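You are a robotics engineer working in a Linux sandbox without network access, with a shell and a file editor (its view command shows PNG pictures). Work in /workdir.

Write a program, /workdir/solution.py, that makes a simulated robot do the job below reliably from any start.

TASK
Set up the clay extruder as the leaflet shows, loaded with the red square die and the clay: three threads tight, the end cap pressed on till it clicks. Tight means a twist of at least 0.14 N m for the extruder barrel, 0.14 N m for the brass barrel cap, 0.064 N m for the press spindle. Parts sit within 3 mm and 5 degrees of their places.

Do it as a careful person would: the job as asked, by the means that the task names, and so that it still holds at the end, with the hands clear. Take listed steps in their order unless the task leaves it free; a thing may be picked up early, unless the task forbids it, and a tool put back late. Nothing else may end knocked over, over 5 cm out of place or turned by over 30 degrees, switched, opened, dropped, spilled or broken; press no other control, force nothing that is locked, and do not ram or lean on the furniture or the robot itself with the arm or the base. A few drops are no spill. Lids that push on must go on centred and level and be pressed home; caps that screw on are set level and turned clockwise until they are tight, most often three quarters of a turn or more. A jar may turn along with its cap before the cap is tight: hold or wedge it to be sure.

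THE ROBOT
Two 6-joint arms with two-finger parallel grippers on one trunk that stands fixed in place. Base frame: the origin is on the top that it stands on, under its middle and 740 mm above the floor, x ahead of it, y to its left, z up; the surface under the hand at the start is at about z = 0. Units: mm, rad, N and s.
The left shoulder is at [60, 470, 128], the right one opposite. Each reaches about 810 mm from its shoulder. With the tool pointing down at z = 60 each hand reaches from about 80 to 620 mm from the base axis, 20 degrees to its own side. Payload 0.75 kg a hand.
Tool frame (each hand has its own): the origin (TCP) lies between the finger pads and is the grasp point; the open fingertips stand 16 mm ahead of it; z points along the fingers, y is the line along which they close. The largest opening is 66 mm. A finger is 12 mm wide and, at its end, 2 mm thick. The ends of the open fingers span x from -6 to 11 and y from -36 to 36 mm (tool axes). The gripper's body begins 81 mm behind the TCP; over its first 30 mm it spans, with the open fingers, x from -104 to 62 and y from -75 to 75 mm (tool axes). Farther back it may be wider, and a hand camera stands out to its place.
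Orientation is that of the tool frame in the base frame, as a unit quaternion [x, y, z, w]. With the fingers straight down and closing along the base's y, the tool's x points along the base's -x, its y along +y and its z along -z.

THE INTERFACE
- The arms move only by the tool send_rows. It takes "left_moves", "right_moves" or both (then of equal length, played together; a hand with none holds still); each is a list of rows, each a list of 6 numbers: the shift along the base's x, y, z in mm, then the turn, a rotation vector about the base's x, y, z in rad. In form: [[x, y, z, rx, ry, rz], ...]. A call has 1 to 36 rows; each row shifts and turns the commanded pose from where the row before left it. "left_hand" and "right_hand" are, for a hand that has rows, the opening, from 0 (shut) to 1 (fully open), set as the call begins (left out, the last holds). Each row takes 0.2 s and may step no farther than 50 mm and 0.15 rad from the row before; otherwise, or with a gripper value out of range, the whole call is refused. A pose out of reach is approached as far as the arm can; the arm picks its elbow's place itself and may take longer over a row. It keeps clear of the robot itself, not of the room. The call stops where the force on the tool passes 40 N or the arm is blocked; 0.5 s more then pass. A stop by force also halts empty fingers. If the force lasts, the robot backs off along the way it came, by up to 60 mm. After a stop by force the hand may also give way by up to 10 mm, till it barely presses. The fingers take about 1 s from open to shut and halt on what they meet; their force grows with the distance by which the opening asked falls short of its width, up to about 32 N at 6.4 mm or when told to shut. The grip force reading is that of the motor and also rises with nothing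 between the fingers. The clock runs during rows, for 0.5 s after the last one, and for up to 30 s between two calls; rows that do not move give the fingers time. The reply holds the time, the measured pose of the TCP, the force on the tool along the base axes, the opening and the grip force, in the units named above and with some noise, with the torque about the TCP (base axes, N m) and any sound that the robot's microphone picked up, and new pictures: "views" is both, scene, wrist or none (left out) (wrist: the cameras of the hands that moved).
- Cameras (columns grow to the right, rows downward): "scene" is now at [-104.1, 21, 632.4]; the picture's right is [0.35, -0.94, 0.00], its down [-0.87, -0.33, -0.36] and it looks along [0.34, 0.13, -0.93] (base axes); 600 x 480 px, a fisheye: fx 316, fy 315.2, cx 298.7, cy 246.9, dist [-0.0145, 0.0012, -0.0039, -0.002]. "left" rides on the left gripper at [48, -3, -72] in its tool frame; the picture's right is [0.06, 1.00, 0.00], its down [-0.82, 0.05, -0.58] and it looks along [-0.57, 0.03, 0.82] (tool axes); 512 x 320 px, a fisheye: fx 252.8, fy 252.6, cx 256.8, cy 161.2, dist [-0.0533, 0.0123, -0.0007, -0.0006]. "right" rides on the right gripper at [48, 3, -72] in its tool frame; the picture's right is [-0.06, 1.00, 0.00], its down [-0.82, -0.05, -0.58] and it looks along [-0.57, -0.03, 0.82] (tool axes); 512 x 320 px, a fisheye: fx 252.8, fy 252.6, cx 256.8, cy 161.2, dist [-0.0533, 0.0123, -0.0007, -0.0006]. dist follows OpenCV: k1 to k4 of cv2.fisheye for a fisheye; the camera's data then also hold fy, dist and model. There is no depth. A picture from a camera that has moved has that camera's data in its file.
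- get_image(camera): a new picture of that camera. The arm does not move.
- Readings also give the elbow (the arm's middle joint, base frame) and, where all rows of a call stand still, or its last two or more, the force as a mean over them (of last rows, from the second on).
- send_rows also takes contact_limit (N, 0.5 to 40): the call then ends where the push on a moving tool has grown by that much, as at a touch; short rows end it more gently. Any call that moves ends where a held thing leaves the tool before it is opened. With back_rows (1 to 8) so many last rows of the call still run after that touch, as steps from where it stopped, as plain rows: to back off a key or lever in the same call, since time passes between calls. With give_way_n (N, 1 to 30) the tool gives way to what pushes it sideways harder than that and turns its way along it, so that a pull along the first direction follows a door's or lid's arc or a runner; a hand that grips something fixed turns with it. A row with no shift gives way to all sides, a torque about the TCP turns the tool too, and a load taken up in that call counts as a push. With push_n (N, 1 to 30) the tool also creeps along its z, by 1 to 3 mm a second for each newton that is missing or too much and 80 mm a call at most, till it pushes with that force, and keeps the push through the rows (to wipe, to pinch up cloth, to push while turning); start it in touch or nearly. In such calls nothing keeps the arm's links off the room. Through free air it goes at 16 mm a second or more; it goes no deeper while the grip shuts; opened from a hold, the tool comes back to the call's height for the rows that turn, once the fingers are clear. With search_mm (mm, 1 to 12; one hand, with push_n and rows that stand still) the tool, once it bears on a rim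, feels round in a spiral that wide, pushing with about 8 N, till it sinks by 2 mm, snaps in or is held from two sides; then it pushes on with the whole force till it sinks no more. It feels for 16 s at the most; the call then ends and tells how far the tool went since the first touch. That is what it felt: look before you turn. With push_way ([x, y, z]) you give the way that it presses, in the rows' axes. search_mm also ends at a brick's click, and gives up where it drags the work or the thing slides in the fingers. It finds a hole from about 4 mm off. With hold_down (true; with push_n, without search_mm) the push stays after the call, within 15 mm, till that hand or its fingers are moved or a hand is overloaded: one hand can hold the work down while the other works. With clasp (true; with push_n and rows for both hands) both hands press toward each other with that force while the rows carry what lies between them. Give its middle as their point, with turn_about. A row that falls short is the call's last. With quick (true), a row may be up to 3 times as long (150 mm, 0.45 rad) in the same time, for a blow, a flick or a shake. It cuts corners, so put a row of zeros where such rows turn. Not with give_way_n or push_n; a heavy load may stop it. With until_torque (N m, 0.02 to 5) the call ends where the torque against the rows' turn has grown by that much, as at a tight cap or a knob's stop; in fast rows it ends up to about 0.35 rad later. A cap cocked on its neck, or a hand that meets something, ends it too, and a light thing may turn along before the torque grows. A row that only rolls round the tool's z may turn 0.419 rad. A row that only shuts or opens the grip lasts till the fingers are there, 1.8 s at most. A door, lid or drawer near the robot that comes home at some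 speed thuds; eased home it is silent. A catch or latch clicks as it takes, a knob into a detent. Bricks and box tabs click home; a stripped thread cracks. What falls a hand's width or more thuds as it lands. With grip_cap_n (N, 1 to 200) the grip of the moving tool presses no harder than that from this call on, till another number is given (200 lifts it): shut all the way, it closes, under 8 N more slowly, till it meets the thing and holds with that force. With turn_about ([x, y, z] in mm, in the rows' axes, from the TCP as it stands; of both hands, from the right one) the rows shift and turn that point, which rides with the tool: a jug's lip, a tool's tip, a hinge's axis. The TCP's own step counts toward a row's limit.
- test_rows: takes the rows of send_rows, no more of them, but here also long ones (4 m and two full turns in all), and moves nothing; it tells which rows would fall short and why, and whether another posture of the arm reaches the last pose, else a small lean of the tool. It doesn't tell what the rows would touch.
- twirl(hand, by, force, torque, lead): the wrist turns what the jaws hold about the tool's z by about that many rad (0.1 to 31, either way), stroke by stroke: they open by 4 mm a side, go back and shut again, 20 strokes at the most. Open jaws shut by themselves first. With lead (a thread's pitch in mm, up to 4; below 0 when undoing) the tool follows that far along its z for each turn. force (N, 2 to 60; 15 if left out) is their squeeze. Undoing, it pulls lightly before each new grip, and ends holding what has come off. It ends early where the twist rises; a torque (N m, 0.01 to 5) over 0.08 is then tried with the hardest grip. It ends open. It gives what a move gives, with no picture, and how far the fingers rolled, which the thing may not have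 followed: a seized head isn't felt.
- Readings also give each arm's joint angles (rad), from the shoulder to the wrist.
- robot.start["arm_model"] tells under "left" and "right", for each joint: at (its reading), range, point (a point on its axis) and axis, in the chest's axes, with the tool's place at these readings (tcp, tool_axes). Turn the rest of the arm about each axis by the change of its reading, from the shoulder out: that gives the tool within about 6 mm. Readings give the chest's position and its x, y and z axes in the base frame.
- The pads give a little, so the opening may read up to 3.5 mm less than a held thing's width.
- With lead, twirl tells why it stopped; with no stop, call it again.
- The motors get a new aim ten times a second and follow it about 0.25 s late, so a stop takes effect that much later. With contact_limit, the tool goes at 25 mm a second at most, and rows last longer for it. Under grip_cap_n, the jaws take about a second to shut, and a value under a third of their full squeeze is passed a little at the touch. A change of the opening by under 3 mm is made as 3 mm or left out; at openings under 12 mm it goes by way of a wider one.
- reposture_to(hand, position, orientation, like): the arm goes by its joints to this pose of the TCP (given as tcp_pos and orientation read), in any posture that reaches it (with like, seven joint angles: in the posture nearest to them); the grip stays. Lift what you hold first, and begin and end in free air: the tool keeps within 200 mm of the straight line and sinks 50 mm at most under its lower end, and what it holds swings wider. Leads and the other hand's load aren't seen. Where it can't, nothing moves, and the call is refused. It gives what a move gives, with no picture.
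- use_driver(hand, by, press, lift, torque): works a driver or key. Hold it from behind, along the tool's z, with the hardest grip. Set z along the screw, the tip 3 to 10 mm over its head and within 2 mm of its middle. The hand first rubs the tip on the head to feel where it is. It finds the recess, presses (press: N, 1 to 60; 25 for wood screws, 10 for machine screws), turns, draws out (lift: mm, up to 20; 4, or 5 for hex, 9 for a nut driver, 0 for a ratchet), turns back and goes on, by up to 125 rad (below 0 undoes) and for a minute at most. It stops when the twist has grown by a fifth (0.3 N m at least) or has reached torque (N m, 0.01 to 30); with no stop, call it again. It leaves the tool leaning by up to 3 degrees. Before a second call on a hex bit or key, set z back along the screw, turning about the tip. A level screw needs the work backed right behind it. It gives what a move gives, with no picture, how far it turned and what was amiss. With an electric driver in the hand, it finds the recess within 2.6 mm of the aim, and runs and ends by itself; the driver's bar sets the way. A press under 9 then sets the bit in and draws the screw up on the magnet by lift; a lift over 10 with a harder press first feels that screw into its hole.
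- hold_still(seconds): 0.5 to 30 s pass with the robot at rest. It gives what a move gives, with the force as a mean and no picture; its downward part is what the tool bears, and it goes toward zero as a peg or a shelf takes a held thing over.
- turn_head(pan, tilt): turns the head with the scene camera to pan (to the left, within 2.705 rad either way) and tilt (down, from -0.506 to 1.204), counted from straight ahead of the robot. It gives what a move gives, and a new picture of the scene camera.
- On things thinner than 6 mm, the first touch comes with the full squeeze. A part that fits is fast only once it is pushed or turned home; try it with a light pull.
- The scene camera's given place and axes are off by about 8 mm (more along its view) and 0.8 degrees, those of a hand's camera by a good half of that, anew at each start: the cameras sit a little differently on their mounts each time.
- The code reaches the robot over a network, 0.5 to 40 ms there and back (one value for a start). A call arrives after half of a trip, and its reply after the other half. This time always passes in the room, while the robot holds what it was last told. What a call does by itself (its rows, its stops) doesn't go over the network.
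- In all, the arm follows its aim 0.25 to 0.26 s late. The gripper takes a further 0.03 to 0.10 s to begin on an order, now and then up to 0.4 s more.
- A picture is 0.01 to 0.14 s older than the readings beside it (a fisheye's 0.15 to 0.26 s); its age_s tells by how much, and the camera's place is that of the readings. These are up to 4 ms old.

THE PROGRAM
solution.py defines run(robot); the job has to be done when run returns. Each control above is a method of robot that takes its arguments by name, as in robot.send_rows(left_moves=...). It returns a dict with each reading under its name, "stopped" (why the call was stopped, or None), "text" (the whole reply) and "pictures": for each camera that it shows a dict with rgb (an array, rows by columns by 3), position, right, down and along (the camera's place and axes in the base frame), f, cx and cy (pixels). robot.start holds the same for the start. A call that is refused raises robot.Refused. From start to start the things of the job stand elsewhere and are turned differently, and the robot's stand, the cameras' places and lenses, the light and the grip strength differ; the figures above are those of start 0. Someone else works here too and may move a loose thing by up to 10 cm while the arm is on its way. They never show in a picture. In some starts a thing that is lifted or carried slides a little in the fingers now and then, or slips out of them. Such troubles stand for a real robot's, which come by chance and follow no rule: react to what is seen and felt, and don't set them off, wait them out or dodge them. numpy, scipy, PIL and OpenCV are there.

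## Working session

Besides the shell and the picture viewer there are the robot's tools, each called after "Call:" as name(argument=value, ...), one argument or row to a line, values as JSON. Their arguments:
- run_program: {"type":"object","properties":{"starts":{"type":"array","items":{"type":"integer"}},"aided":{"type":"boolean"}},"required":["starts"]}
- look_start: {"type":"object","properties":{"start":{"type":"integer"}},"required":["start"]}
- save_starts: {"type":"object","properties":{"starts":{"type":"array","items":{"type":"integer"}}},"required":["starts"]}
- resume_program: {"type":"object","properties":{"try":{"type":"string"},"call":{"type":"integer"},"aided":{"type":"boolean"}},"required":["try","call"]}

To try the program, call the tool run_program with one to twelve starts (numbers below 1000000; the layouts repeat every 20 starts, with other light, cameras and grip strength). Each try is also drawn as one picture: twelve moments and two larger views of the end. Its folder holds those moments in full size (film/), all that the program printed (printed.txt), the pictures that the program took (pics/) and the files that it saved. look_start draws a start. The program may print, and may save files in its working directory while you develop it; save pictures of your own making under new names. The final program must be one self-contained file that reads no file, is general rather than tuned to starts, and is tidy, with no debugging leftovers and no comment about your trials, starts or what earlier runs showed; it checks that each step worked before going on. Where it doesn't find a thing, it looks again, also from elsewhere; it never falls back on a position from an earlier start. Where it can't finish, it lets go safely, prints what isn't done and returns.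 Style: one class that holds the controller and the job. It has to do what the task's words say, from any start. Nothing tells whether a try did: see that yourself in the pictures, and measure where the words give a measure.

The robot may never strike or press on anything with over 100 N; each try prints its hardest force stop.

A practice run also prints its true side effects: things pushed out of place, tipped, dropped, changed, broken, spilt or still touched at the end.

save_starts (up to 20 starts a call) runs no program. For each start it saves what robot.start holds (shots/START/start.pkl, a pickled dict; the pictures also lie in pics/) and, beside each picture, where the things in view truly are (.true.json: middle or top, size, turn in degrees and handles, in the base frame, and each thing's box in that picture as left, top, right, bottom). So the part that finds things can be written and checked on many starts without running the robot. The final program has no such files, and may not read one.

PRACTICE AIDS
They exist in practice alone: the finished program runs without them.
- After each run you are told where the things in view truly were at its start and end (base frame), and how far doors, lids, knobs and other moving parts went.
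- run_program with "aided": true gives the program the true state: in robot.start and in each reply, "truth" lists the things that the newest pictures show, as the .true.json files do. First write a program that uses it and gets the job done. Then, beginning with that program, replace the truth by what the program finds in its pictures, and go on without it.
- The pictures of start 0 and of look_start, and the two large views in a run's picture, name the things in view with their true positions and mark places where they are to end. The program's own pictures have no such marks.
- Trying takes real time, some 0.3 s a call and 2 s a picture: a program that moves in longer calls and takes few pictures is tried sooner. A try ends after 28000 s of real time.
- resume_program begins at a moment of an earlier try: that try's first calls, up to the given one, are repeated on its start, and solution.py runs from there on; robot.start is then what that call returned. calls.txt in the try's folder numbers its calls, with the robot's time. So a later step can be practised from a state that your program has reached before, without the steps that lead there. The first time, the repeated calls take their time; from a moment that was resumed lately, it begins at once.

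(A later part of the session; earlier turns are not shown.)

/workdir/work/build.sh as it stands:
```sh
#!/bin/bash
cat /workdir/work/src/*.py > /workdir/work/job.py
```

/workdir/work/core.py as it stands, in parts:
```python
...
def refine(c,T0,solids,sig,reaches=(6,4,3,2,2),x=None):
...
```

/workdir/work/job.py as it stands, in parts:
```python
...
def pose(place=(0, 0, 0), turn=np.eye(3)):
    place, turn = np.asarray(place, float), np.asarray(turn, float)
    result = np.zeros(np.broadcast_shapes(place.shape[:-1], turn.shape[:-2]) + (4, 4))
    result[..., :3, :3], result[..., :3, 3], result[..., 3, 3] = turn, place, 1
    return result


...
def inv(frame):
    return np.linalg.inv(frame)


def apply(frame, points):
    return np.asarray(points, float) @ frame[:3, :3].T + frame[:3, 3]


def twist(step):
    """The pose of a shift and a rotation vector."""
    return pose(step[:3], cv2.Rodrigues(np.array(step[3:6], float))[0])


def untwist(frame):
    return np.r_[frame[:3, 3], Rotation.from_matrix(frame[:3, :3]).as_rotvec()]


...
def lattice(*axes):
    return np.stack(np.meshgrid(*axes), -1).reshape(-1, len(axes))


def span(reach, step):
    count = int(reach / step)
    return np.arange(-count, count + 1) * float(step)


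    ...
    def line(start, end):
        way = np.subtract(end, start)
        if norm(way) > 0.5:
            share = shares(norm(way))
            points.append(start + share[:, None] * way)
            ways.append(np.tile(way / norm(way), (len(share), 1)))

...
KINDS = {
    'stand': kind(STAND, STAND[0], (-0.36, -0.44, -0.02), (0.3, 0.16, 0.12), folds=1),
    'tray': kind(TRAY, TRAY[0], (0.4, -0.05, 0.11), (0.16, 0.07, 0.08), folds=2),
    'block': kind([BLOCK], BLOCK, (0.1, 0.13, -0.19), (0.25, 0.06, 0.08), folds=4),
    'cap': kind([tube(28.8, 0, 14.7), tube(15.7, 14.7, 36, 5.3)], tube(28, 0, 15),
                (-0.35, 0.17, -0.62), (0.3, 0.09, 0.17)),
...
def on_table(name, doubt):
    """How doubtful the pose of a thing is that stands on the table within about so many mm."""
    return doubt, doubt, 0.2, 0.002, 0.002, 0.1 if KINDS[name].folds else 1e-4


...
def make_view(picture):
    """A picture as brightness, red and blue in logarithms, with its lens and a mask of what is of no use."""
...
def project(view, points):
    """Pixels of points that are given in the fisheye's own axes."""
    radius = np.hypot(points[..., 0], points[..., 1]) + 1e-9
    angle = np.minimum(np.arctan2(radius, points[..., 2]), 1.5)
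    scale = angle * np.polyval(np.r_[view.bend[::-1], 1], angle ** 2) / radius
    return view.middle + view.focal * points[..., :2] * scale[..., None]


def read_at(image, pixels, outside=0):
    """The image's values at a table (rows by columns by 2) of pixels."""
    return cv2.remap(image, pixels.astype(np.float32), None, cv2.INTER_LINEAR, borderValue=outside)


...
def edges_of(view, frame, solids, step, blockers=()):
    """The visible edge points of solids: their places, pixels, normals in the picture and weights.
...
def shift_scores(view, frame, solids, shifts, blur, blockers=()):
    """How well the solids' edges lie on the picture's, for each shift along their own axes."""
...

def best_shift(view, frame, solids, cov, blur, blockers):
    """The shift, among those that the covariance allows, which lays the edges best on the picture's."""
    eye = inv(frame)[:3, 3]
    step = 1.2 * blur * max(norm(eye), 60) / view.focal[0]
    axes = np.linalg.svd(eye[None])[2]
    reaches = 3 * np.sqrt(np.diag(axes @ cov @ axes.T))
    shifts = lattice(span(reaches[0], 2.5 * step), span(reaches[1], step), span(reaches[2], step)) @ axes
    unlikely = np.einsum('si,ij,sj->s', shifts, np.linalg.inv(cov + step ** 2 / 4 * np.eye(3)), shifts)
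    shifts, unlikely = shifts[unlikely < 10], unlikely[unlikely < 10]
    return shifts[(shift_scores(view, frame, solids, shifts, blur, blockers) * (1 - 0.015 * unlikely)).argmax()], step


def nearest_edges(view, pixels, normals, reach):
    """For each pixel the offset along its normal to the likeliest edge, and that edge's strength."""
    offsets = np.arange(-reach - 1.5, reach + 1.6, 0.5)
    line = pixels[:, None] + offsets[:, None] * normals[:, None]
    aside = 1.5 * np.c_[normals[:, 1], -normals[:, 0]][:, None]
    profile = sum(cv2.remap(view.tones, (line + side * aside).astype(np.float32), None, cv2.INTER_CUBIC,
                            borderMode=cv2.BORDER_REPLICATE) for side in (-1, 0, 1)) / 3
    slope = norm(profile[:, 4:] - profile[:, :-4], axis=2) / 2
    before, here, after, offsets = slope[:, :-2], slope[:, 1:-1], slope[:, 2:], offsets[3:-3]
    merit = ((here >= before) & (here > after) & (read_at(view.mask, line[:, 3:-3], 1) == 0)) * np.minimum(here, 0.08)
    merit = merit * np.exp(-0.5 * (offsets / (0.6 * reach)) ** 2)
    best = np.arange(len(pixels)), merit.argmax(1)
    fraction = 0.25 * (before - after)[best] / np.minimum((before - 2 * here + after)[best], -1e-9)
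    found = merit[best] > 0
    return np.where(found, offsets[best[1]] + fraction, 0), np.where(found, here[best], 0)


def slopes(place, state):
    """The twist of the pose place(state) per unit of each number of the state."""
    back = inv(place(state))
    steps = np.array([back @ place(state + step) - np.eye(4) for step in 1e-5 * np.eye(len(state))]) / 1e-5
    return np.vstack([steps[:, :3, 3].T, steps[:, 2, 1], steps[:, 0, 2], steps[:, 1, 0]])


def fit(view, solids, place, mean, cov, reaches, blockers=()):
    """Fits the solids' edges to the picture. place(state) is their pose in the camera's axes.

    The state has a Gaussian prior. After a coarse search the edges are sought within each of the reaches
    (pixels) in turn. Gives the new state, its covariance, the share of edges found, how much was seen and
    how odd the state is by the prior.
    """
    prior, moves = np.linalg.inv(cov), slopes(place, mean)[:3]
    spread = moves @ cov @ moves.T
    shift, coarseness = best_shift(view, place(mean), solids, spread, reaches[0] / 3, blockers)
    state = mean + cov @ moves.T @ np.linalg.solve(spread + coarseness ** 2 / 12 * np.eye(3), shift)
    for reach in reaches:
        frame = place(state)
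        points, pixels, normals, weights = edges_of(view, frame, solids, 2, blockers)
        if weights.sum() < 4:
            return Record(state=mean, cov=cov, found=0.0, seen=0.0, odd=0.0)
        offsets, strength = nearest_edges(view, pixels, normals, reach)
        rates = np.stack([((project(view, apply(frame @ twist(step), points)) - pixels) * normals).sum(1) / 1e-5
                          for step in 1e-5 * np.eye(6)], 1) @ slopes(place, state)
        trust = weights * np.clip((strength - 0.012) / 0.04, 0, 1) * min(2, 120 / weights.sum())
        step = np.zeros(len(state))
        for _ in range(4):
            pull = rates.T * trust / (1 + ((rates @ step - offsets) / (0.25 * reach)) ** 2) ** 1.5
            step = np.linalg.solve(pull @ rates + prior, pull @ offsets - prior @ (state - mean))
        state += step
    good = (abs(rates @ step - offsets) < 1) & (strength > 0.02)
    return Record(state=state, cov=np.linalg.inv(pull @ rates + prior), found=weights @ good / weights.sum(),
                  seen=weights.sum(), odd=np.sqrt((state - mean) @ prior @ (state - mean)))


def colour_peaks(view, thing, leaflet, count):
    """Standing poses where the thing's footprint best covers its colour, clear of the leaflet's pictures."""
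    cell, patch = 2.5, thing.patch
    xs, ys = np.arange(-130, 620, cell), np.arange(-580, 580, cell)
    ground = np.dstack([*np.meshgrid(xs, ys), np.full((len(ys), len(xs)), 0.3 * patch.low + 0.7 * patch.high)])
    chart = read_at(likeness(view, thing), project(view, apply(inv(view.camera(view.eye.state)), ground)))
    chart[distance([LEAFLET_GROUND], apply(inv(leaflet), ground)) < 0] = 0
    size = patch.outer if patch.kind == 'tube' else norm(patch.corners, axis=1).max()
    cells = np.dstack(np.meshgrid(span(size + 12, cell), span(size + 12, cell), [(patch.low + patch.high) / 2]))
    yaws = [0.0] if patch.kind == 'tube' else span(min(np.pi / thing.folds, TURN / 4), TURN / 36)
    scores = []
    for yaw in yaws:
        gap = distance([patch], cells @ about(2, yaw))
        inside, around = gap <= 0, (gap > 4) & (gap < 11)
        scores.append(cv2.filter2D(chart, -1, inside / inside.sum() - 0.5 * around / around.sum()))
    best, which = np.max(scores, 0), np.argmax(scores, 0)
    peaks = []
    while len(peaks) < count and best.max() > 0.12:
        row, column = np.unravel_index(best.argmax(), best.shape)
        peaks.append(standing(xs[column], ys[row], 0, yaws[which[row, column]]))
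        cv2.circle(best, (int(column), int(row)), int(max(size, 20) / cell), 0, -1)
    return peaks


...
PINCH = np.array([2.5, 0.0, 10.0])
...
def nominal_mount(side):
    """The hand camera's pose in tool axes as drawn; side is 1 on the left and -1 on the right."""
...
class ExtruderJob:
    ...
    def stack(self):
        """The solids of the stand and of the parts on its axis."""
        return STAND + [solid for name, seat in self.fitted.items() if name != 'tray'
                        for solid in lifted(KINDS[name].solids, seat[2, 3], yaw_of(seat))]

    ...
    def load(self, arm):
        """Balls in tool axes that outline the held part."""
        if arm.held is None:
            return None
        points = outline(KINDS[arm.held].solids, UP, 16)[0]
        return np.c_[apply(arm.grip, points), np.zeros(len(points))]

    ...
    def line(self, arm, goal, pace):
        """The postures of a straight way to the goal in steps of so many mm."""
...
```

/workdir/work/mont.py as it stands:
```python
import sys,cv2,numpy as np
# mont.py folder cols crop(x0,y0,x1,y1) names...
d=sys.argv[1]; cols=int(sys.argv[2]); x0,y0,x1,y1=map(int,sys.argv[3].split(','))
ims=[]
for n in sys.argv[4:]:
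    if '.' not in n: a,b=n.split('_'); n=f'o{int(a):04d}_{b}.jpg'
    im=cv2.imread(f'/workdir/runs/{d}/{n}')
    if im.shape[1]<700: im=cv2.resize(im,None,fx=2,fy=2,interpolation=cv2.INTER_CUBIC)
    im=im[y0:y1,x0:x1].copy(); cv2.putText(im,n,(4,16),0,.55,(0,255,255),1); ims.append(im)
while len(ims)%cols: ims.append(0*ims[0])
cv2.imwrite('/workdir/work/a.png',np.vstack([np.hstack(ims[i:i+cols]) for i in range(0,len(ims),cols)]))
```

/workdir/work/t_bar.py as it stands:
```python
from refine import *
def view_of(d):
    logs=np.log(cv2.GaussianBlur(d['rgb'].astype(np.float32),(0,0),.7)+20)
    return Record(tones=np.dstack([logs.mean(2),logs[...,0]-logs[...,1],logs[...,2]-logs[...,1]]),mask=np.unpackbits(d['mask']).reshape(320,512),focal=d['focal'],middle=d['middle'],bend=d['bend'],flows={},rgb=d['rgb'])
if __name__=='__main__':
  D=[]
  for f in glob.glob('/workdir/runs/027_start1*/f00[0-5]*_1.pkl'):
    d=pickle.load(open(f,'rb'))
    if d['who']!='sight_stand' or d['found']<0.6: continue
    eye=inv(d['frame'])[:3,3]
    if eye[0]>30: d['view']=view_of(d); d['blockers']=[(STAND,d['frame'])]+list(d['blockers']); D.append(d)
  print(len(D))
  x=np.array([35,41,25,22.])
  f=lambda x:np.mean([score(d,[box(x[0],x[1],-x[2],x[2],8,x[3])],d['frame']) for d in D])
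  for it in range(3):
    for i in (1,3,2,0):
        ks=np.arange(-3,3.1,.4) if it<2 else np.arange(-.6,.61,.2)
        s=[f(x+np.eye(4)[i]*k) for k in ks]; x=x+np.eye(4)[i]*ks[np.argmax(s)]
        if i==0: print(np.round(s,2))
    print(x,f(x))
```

```bash
cd /workdir/work; export OMP_NUM_THREADS=1 OPENBLAS_NUM_THREADS=1; python - <<'EOF'
import json,glob,cv2,numpy as np
from job import *
ims=[]
for s in (109,103,110,101):
    fs=sorted(glob.glob(f'/workdir/runs/027_start{s}/pics/*_scene.json'))
    best=min(fs,key=lambda f:abs(json.load(open(f))['along'][1])) 
    c=json.load(open(best)); c['rgb']=cv2.imread(best[:-4]+'png')[:,:,::-1]
    v=make_view(c); xs=np.arange(900,-300,-4.); ys=np.arange(1100,-1100,-4.)
    P=np.dstack([xs[:,None]+0*ys,0*xs[:,None]+ys,np.zeros((len(xs),len(ys)))])
    im=read_at(np.ascontiguousarray(c['rgb'][:,:,::-1]),project(v,apply(inv(v.given),P)))
    im=(255*(im/255.)**.7).astype(np.uint8)
    for y in range(-1000,1001,200): cv2.putText(im,str(y),(int((1100-y)/4)-12,12),0,.35,(0,255,255)); cv2.line(im,(int((1100-y)/4),14),(int((1100-y)/4),24),(0,255,255))
    for x in range(-200,901,200): cv2.putText(im,str(x),(2,int((900-x)/4)+4),0,.35,(0,255,255))
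    ims.append(im)
cv2.imwrite('a.png',np.vstack([np.hstack(ims[:2]),np.hstack(ims[2:])]))
EOF
python - <<'EOF'
import pickle
st=pickle.load(open('/workdir/shots/0/start.pkl','rb')); print(st['arm_model']['left']['range'])
EOF
```

```text
[[-3.05433, 3.05433], [-1.81514, 1.22173], [0.0, 0.0], [0.03491, 3.10669], [-3.05433, 3.05433], [-1.8326, 2.19911], [-3.05433, 3.05433]]
```

View /workdir/work/a.png

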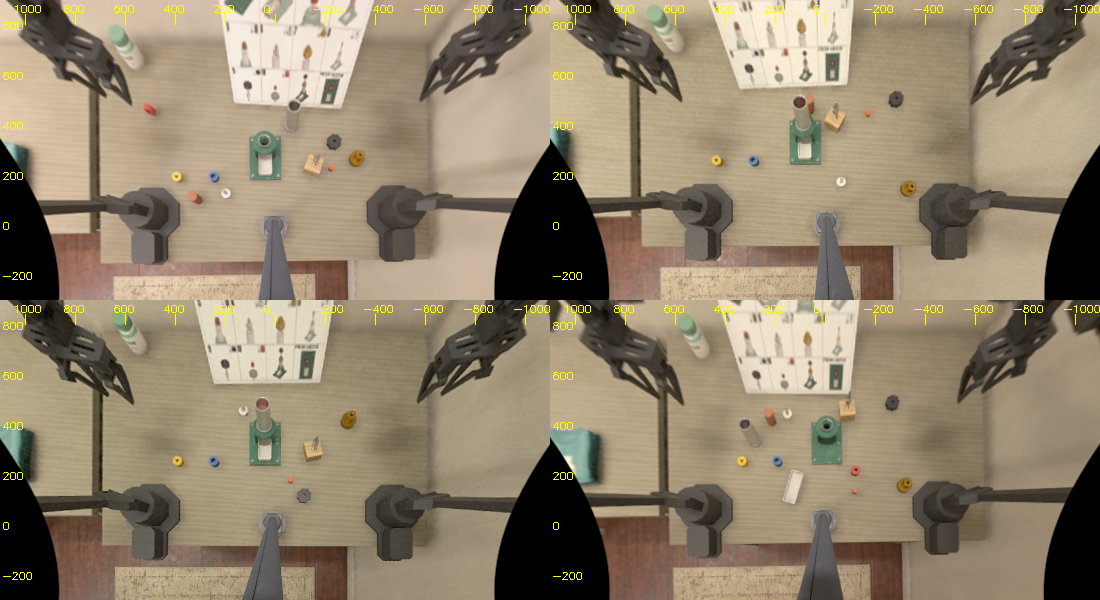

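```bash
cd /workdir/work; python mont.py 027_start107 2 330,170,730,560 760_2 766_2 770_1 770_2
```

```text
(no output)
```

View /workdir/work/a.png

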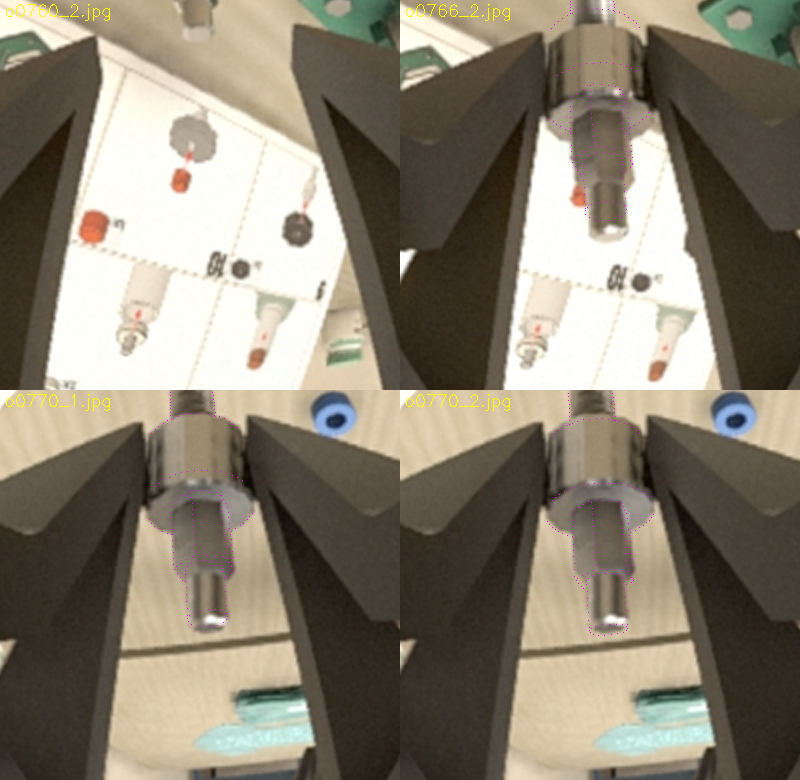

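```bash
cd /workdir/work; python mont.py 027_start107 4 400,0,660,420 760_2 768_2 770_1 770_2; python - <<'EOF'
import cv2
a=cv2.imread('/workdir/work/a.png'); cv2.imwrite('/workdir/work/a.png',cv2.resize(a,None,fx=1.4,fy=1.4,interpolation=cv2.INTER_NEAREST))
EOF
```

```text
(no output)
```

View /workdir/work/a.png

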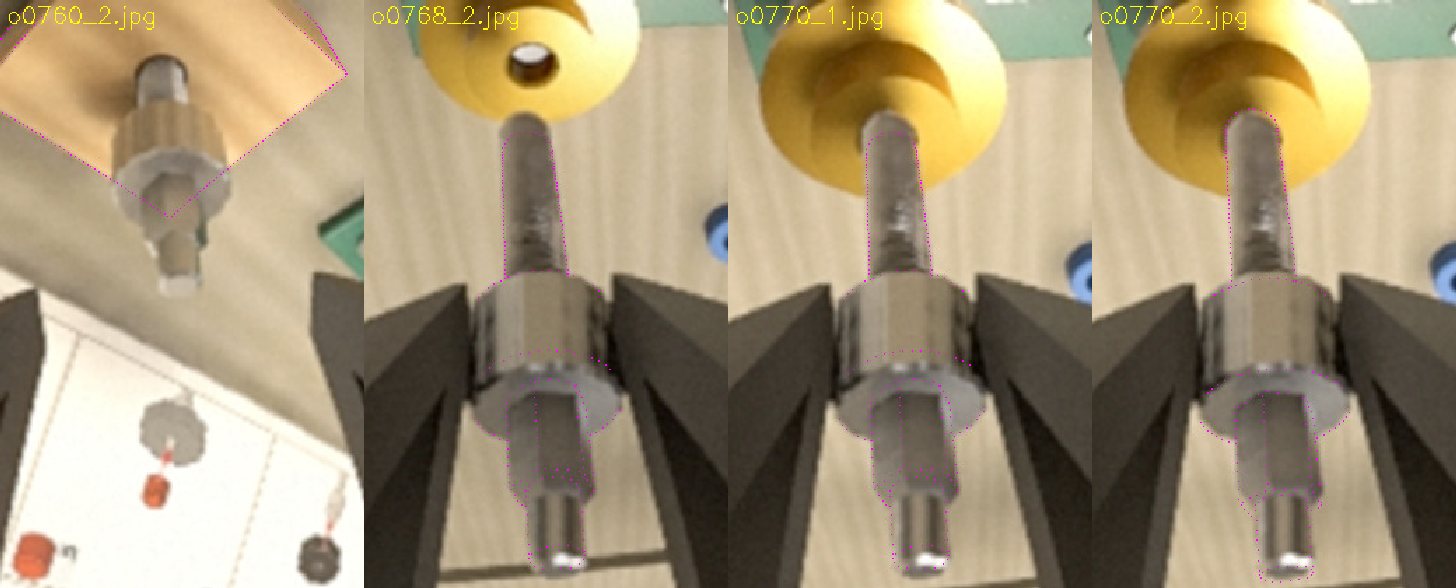

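```bash
cd /workdir/work; export OMP_NUM_THREADS=1 OPENBLAS_NUM_THREADS=1; cp -r src src_old2; cp job.py job_old2.py; cat > mkset.py <<'EOF'
import glob,pickle,random,collections,sys
from job import *
S=collections.defaultdict(list)
F=sorted(glob.glob('/workdir/runs/027*/f*.pkl')); random.Random(0).shuffle(F); seen=collections.Counter()
for f in F:
    d=pickle.load(open(f,'rb'))
    if d['who'] not in('measure','<genexpr>') or d['name'] not in KINDS: continue
    W=d['cam']@d['frame']
    k=(d['name'],'hand' if d['who']!='measure' else 'table' if W[2,3]<4 else 'mounted')
    if d['found']<.6 or seen[k,f.split('/')[3]]>=3 or len(S[k])>=14: continue
    seen[k,f.split('/')[3]]+=1; d['f']=f[14:]; S[k].append(d)
pickle.dump(dict(S),open('set.pkl','wb'))
for k,v in sorted(S.items()): print(k,len(v),np.round(np.percentile([d['found'] for d in v],[0,50,100]),2))
EOF
python mkset.py
```

```text
('barrel', 'hand') 14 [0.64 0.72 0.78]
('barrel', 'mounted') 14 [0.69 0.84 0.97]
('barrel', 'table') 14 [0.67 0.75 0.91]
('block', 'table') 11 [0.78 0.94 1.  ]
('cap', 'hand') 14 [0.74 0.86 0.92]
('cap', 'mounted') 5 [0.84 0.85 0.89]
('cap', 'table') 14 [0.71 0.8  0.89]
('clay', 'hand') 14 [0.85 0.9  0.99]
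('clay', 'mounted') 8 [0.71 0.83 0.92]
('clay', 'table') 14 [0.75 0.9  0.97]
('die', 'hand') 14 [0.61 0.81 0.93]
('die', 'mounted') 14 [0.65 0.9  0.96]
('die', 'table') 14 [0.73 0.82 0.93]
('end cap', 'hand') 14 [0.65 0.84 0.95]
('end cap', 'mounted') 3 [0.77 0.84 0.84]
('end cap', 'table') 10 [0.66 0.75 0.88]
('piston', 'hand') 14 [0.61 0.76 0.85]
('piston', 'mounted') 5 [0.69 0.73 0.74]
('piston', 'table') 12 [0.61 0.73 0.92]
('spindle', 'hand') 14 [0.65 0.76 0.82]
('spindle', 'mounted') 8 [0.65 0.81 0.82]
('tray', 'hand') 14 [0.63 0.77 0.89]
('tray', 'mounted') 14 [0.68 0.77 0.93]
('tray', 'table') 14 [0.66 0.79 0.96]
('wheel', 'hand') 12 [0.72 0.76 0.86]
('wheel', 'mounted') 9 [0.75 0.8  0.86]
('wheel', 'table') 12 [0.78 0.83 0.92]
```

```bash
cd /workdir/work; export OMP_NUM_THREADS=1 OPENBLAS_NUM_THREADS=1; python - <<'EOF'
s=open('src/30_vision.py').read()
a=s.index('def best_shift'); b=s.index('def nearest_edges')
s=s[:a]+'''def best_shift(view, solids, place, mean, cov, blur, blockers):
    """Shifts the solids, as far as the covariance allows, onto the picture's edges. Gives the score and the state."""
    frame, moves = place(mean), slopes(place, mean)[:3]
    eye, spread = inv(frame)[:3, 3], moves @ cov @ moves.T
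    step = 1.2 * blur * max(norm(eye), 60) / view.focal[0]
    axes = np.linalg.svd(eye[None])[2]
    reaches = 3 * np.sqrt(np.diag(axes @ spread @ axes.T))
    shifts = lattice(span(reaches[0], 2.5 * step), span(reaches[1], step), span(reaches[2], step)) @ axes
    unlikely = np.einsum('si,ij,sj->s', shifts, np.linalg.inv(spread + step ** 2 / 4 * np.eye(3)), shifts)
    shifts, unlikely = shifts[unlikely < 10], unlikely[unlikely < 10]
    scores = shift_scores(view, frame, solids, shifts, blur, blockers) * (1 - 0.015 * unlikely)
    shift = np.linalg.solve(spread + step ** 2 / 12 * np.eye(3), shifts[scores.argmax()])
    return scores.max(), mean + cov @ moves.T @ shift


'''+s[b:]
a=s.index('def fit('); b=s.index('def colour_peaks')
s=s[:a]+'''def refine(view, solids, place, mean, cov, state, reaches, blockers):
    """Draws the solids' edges to the nearest of the picture's, which are sought within each reach (pixels) in turn."""
    prior = np.linalg.inv(cov)
    for reach in reaches:
        frame = place(state)
        points, pixels, normals, weights = edges_of(view, frame, solids, 2, blockers)
        if weights.sum() < 4:
            return Record(state=mean, cov=cov, found=0.0, merit=0.0)
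        offsets, strength = nearest_edges(view, pixels, normals, reach)
        rates = np.stack([((project(view, apply(frame @ twist(step), points)) - pixels) * normals).sum(1) / 1e-5
                          for step in 1e-5 * np.eye(6)], 1) @ slopes(place, state)
        trust = weights * np.clip((strength - 0.012) / 0.04, 0, 1) * min(2, 120 / weights.sum())
        step = np.zeros(len(state))
        for _ in range(4):
            pull = rates.T * trust / (1 + ((rates @ step - offsets) / (0.25 * reach)) ** 2) ** 1.5
            step = np.linalg.solve(pull @ rates + prior, pull @ offsets - prior @ (state - mean))
        state = state + step
    miss = rates @ step - offsets
    match = np.minimum(strength / 0.05, 1) * np.exp(-2 * miss ** 2)
    telling = weights * np.sqrt((rates @ np.linalg.inv(rates.T * weights @ rates + prior) * rates).sum(1)) ** LEV
    return Record(state=state, cov=np.linalg.inv(pull @ rates + prior),
                  found=np.average((abs(miss) < 1) & (strength > 0.02), weights=weights),
                  merit=np.average(match, weights=telling) - 0.002 * (state - mean) @ prior @ (state - mean))


def fit(view, solids, place, mean, cov, reaches, blockers=()):
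    """Fits the solids' edges to the picture. place(state) is their pose in the camera's axes.

    The state has a Gaussian prior. A coarse search, over shifts and the most doubtful turn, gives the starts.
    The result holds the new state, its covariance, the share of edges found and a merit to compare fits by.
    """
    turns = slopes(place, mean)[3:]
    sizes, axes = np.linalg.eigh(turns @ cov @ turns.T)
    lever = cov @ turns.T @ axes[:, -1] / sizes[-1]
    angles = span(1.6 * np.sqrt(sizes[-1]), 0.045)
    rest = cov - np.outer(lever, lever) * max(sizes[-1] - 0.025 ** 2, 0)
    starts = sorted((best_shift(view, solids, place, mean + angle * lever, rest, reaches[0] / 3, blockers)
                     for angle in angles), key=lambda start: -start[0])
    results = [refine(view, solids, place, mean, cov, state, reaches, blockers) for _, state in starts[:TOP]]
    if AGAIN:
        best = max(results, key=lambda result: result.merit)
        state = best_shift(view, solids, place, best.state, rest / 4, 0.8, blockers)[1]
        results.append(refine(view, solids, place, mean, cov, state, (2, 2), blockers))
    return max(results, key=lambda result: result.merit)


LEV, TOP, AGAIN = 1, 3, 1


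'''+s[b:]
open('src/30_vision.py','w').write(s)
EOF
./build.sh; cat > t_fit.py <<'EOF'
import pickle,sys,time,job,job_old2
from job import *
from t_bar import view_of
S=pickle.load(open('set.pkl','rb'))
def trial(k,d,rng,f):
    v=d.setdefault('view',None) or view_of(d); d['view']=v; T=d['frame']; sol=KINDS[k[0]].solids
    if k[1]=='hand':
        M=inv(nominal_mount(0))@pose(PINCH); G=inv(M)@T
        e=np.array([2,.4,4,.01,.07,.03])*rng.uniform(-1.5,1.5,6); G=twist(e)@G
        place=lambda s:M@twist(s)@G; sd=[2.5,.7,3,.02,.1,.04]; R=(6,4,3,2,2)
    else:
        sd=on_table(k[0],8); e=np.array(sd)*rng.uniform(-1,1,6)*[1,1,1,1,1,.7]; G=T@twist(e); place=lambda s:G@twist(s); R=(4,3,2,2)
    r=f(v,sol,place,np.zeros(6),np.diag(sd)**2,R,d['blockers']); x=untwist(inv(T)@place(r.state))
    return norm(x[:2]),abs(x[2]),np.degrees(norm(x[3:5])),r.found
def test(f,keys,n=2):
    t0=time.time(); out=[]
    for k in keys:
        rng=np.random.default_rng(0); E=np.array([trial(k,d,rng,f) for d in S[k] for _ in range(n)])
        out.append(f"{k[0][:4]}/{k[1][0]} {((E[:,0]>1.3)|(E[:,1]>2)|(E[:,2]>3)).sum()}")
    print(' '.join(out),'t %.0f'%(time.time()-t0),flush=True)
if __name__=='__main__':
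    keys=[k for k in sorted(S) if k[1]=='hand']+[('tray','table'),('piston','table'),('end cap','table'),('barrel','table')]
    for c in sys.argv[1:]:
        print(c,end=': ')
        if c=='old': test(job_old2.fit,keys)
        else: job.LEV,job.TOP,job.AGAIN=eval(c); test(job.fit,keys)
EOF
(python t_fit.py old 1,1,0 1,3,0 > t1.txt &  python t_fit.py 1,3,1 0,3,1 > t2.txt; wait); cat t1.txt t2.txt
```

```text
old: barr/h 8 cap/h 0 clay/h 6 die/h 10 end /h 2 pist/h 12 spin/h 17 tray/h 12 whee/h 0 tray/t 4 pist/t 0 end /t 0 barr/t 0 t 16
1,1,0: barr/h 3 cap/h 0 clay/h 11 die/h 14 end /h 2 pist/h 14 spin/h 11 tray/h 6 whee/h 0 tray/t 1 pist/t 0 end /t 0 barr/t 0 t 27
1,3,0: barr/h 0 cap/h 0 clay/h 2 die/h 10 end /h 2 pist/h 8 spin/h 9 tray/h 0 whee/h 0 tray/t 1 pist/t 0 end /t 0 barr/t 0 t 38
1,3,1: barr/h 0 cap/h 0 clay/h 3 die/h 10 end /h 2 pist/h 7 spin/h 7 tray/h 0 whee/h 0 tray/t 2 pist/t 0 end /t 0 barr/t 0 t 51
0,3,1: barr/h 0 cap/h 2 clay/h 3 die/h 11 end /h 2 pist/h 7 spin/h 6 tray/h 0 whee/h 0 tray/t 2 pist/t 0 end /t 0 barr/t 0 t 45
```

```bash
cd /workdir; ls work work/src; wc -l work/src/*.py; cat solution.py
```

```text
work:
V.pkl
V2.pkl
V3.pkl
__pycache__
a.png
b.png
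ba.py
ba2.py
build.sh
cam.py
col.py
core.py
dev.py
fing.py
fing2.py
fr.py
job.py
job_old2.py
kin.py
kin2.py
lag.py
lf.py
lg
lib0.py
m.py
m2.py
m3.py
mkset.py
mont.py
mounts.pkl
off.py
refine.py
sag.py
sc0.png
sc1.png
sc2.png
sc3.png
sc4.png
selfc.py
set.pkl
sm
src
src_old1
src_old2
stand.py
t1.txt
t2.txt
t_bar.py
t_col.py
t_det.py
t_fit.py
t_plan.py
t_ref.py
t_survey.py
top.py
truth.json

work/src:
00_geometry.py
10_shapes.py
20_things.py
30_vision.py
40_arm.py
50_motion.py
60_seeing.py
70_handling.py
80_fitting.py
90_job.py
   84 work/src/00_geometry.py
  127 work/src/10_shapes.py
  109 work/src/20_things.py
  229 work/src/30_vision.py
  114 work/src/40_arm.py
  269 work/src/50_motion.py
  204 work/src/60_seeing.py
  208 work/src/70_handling.py
  150 work/src/80_fitting.py
  104 work/src/90_job.py
 1598 total
import sys; sys.path.insert(0,'/workdir/work')
from dev import *
def go(robot):
    j=Dev(Proxy(robot)); j.restore('027_start108','224'); a=j.arms[0]; st=STEPS['die']
    az=np.linspace(0,TURN,24,endpoint=False); base=None
    for t in (-0.13,-0.26,-0.39,-0.52,-0.65):
        out=[]
        for z in az:
            tool=j.places['die']@inv(standing(yaw=yaw_of(j.places['die'])))@grasp_of(st,z,t)
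            q=j.postures(a,np.array([raised(tool,33),raised(tool,-2)]))
            if not within_range(q,0.0).all(): continue
            c=j.clearance(a,q,45,j.obstacles(a,('die',))).min()
            cmds=[a.command]+[j.aim(a,x) for x in [*j.leg(a,j.posture(a),q[0],80),q[1]]]
            rows=[row_between(b,c_).tolist() for b,c_ in zip(cmds,cmds[1:])]
            r=j.robot.test_rows(left_moves=rows)
            k=[f'{v}'[:300] for kk,v in r.items() if 'fall short' in kk]
            out.append(f'{z:.1f}:{c:.0f}{"X" if k else "ok"}')
            if k and (t,round(z,1)) in ((-.13,5.2),(-0.26,5.2),(-0.52,5.2)): log(len(rows),k)
        log(t,' '.join(out))
def run(robot): guard(lambda: go(robot))
```

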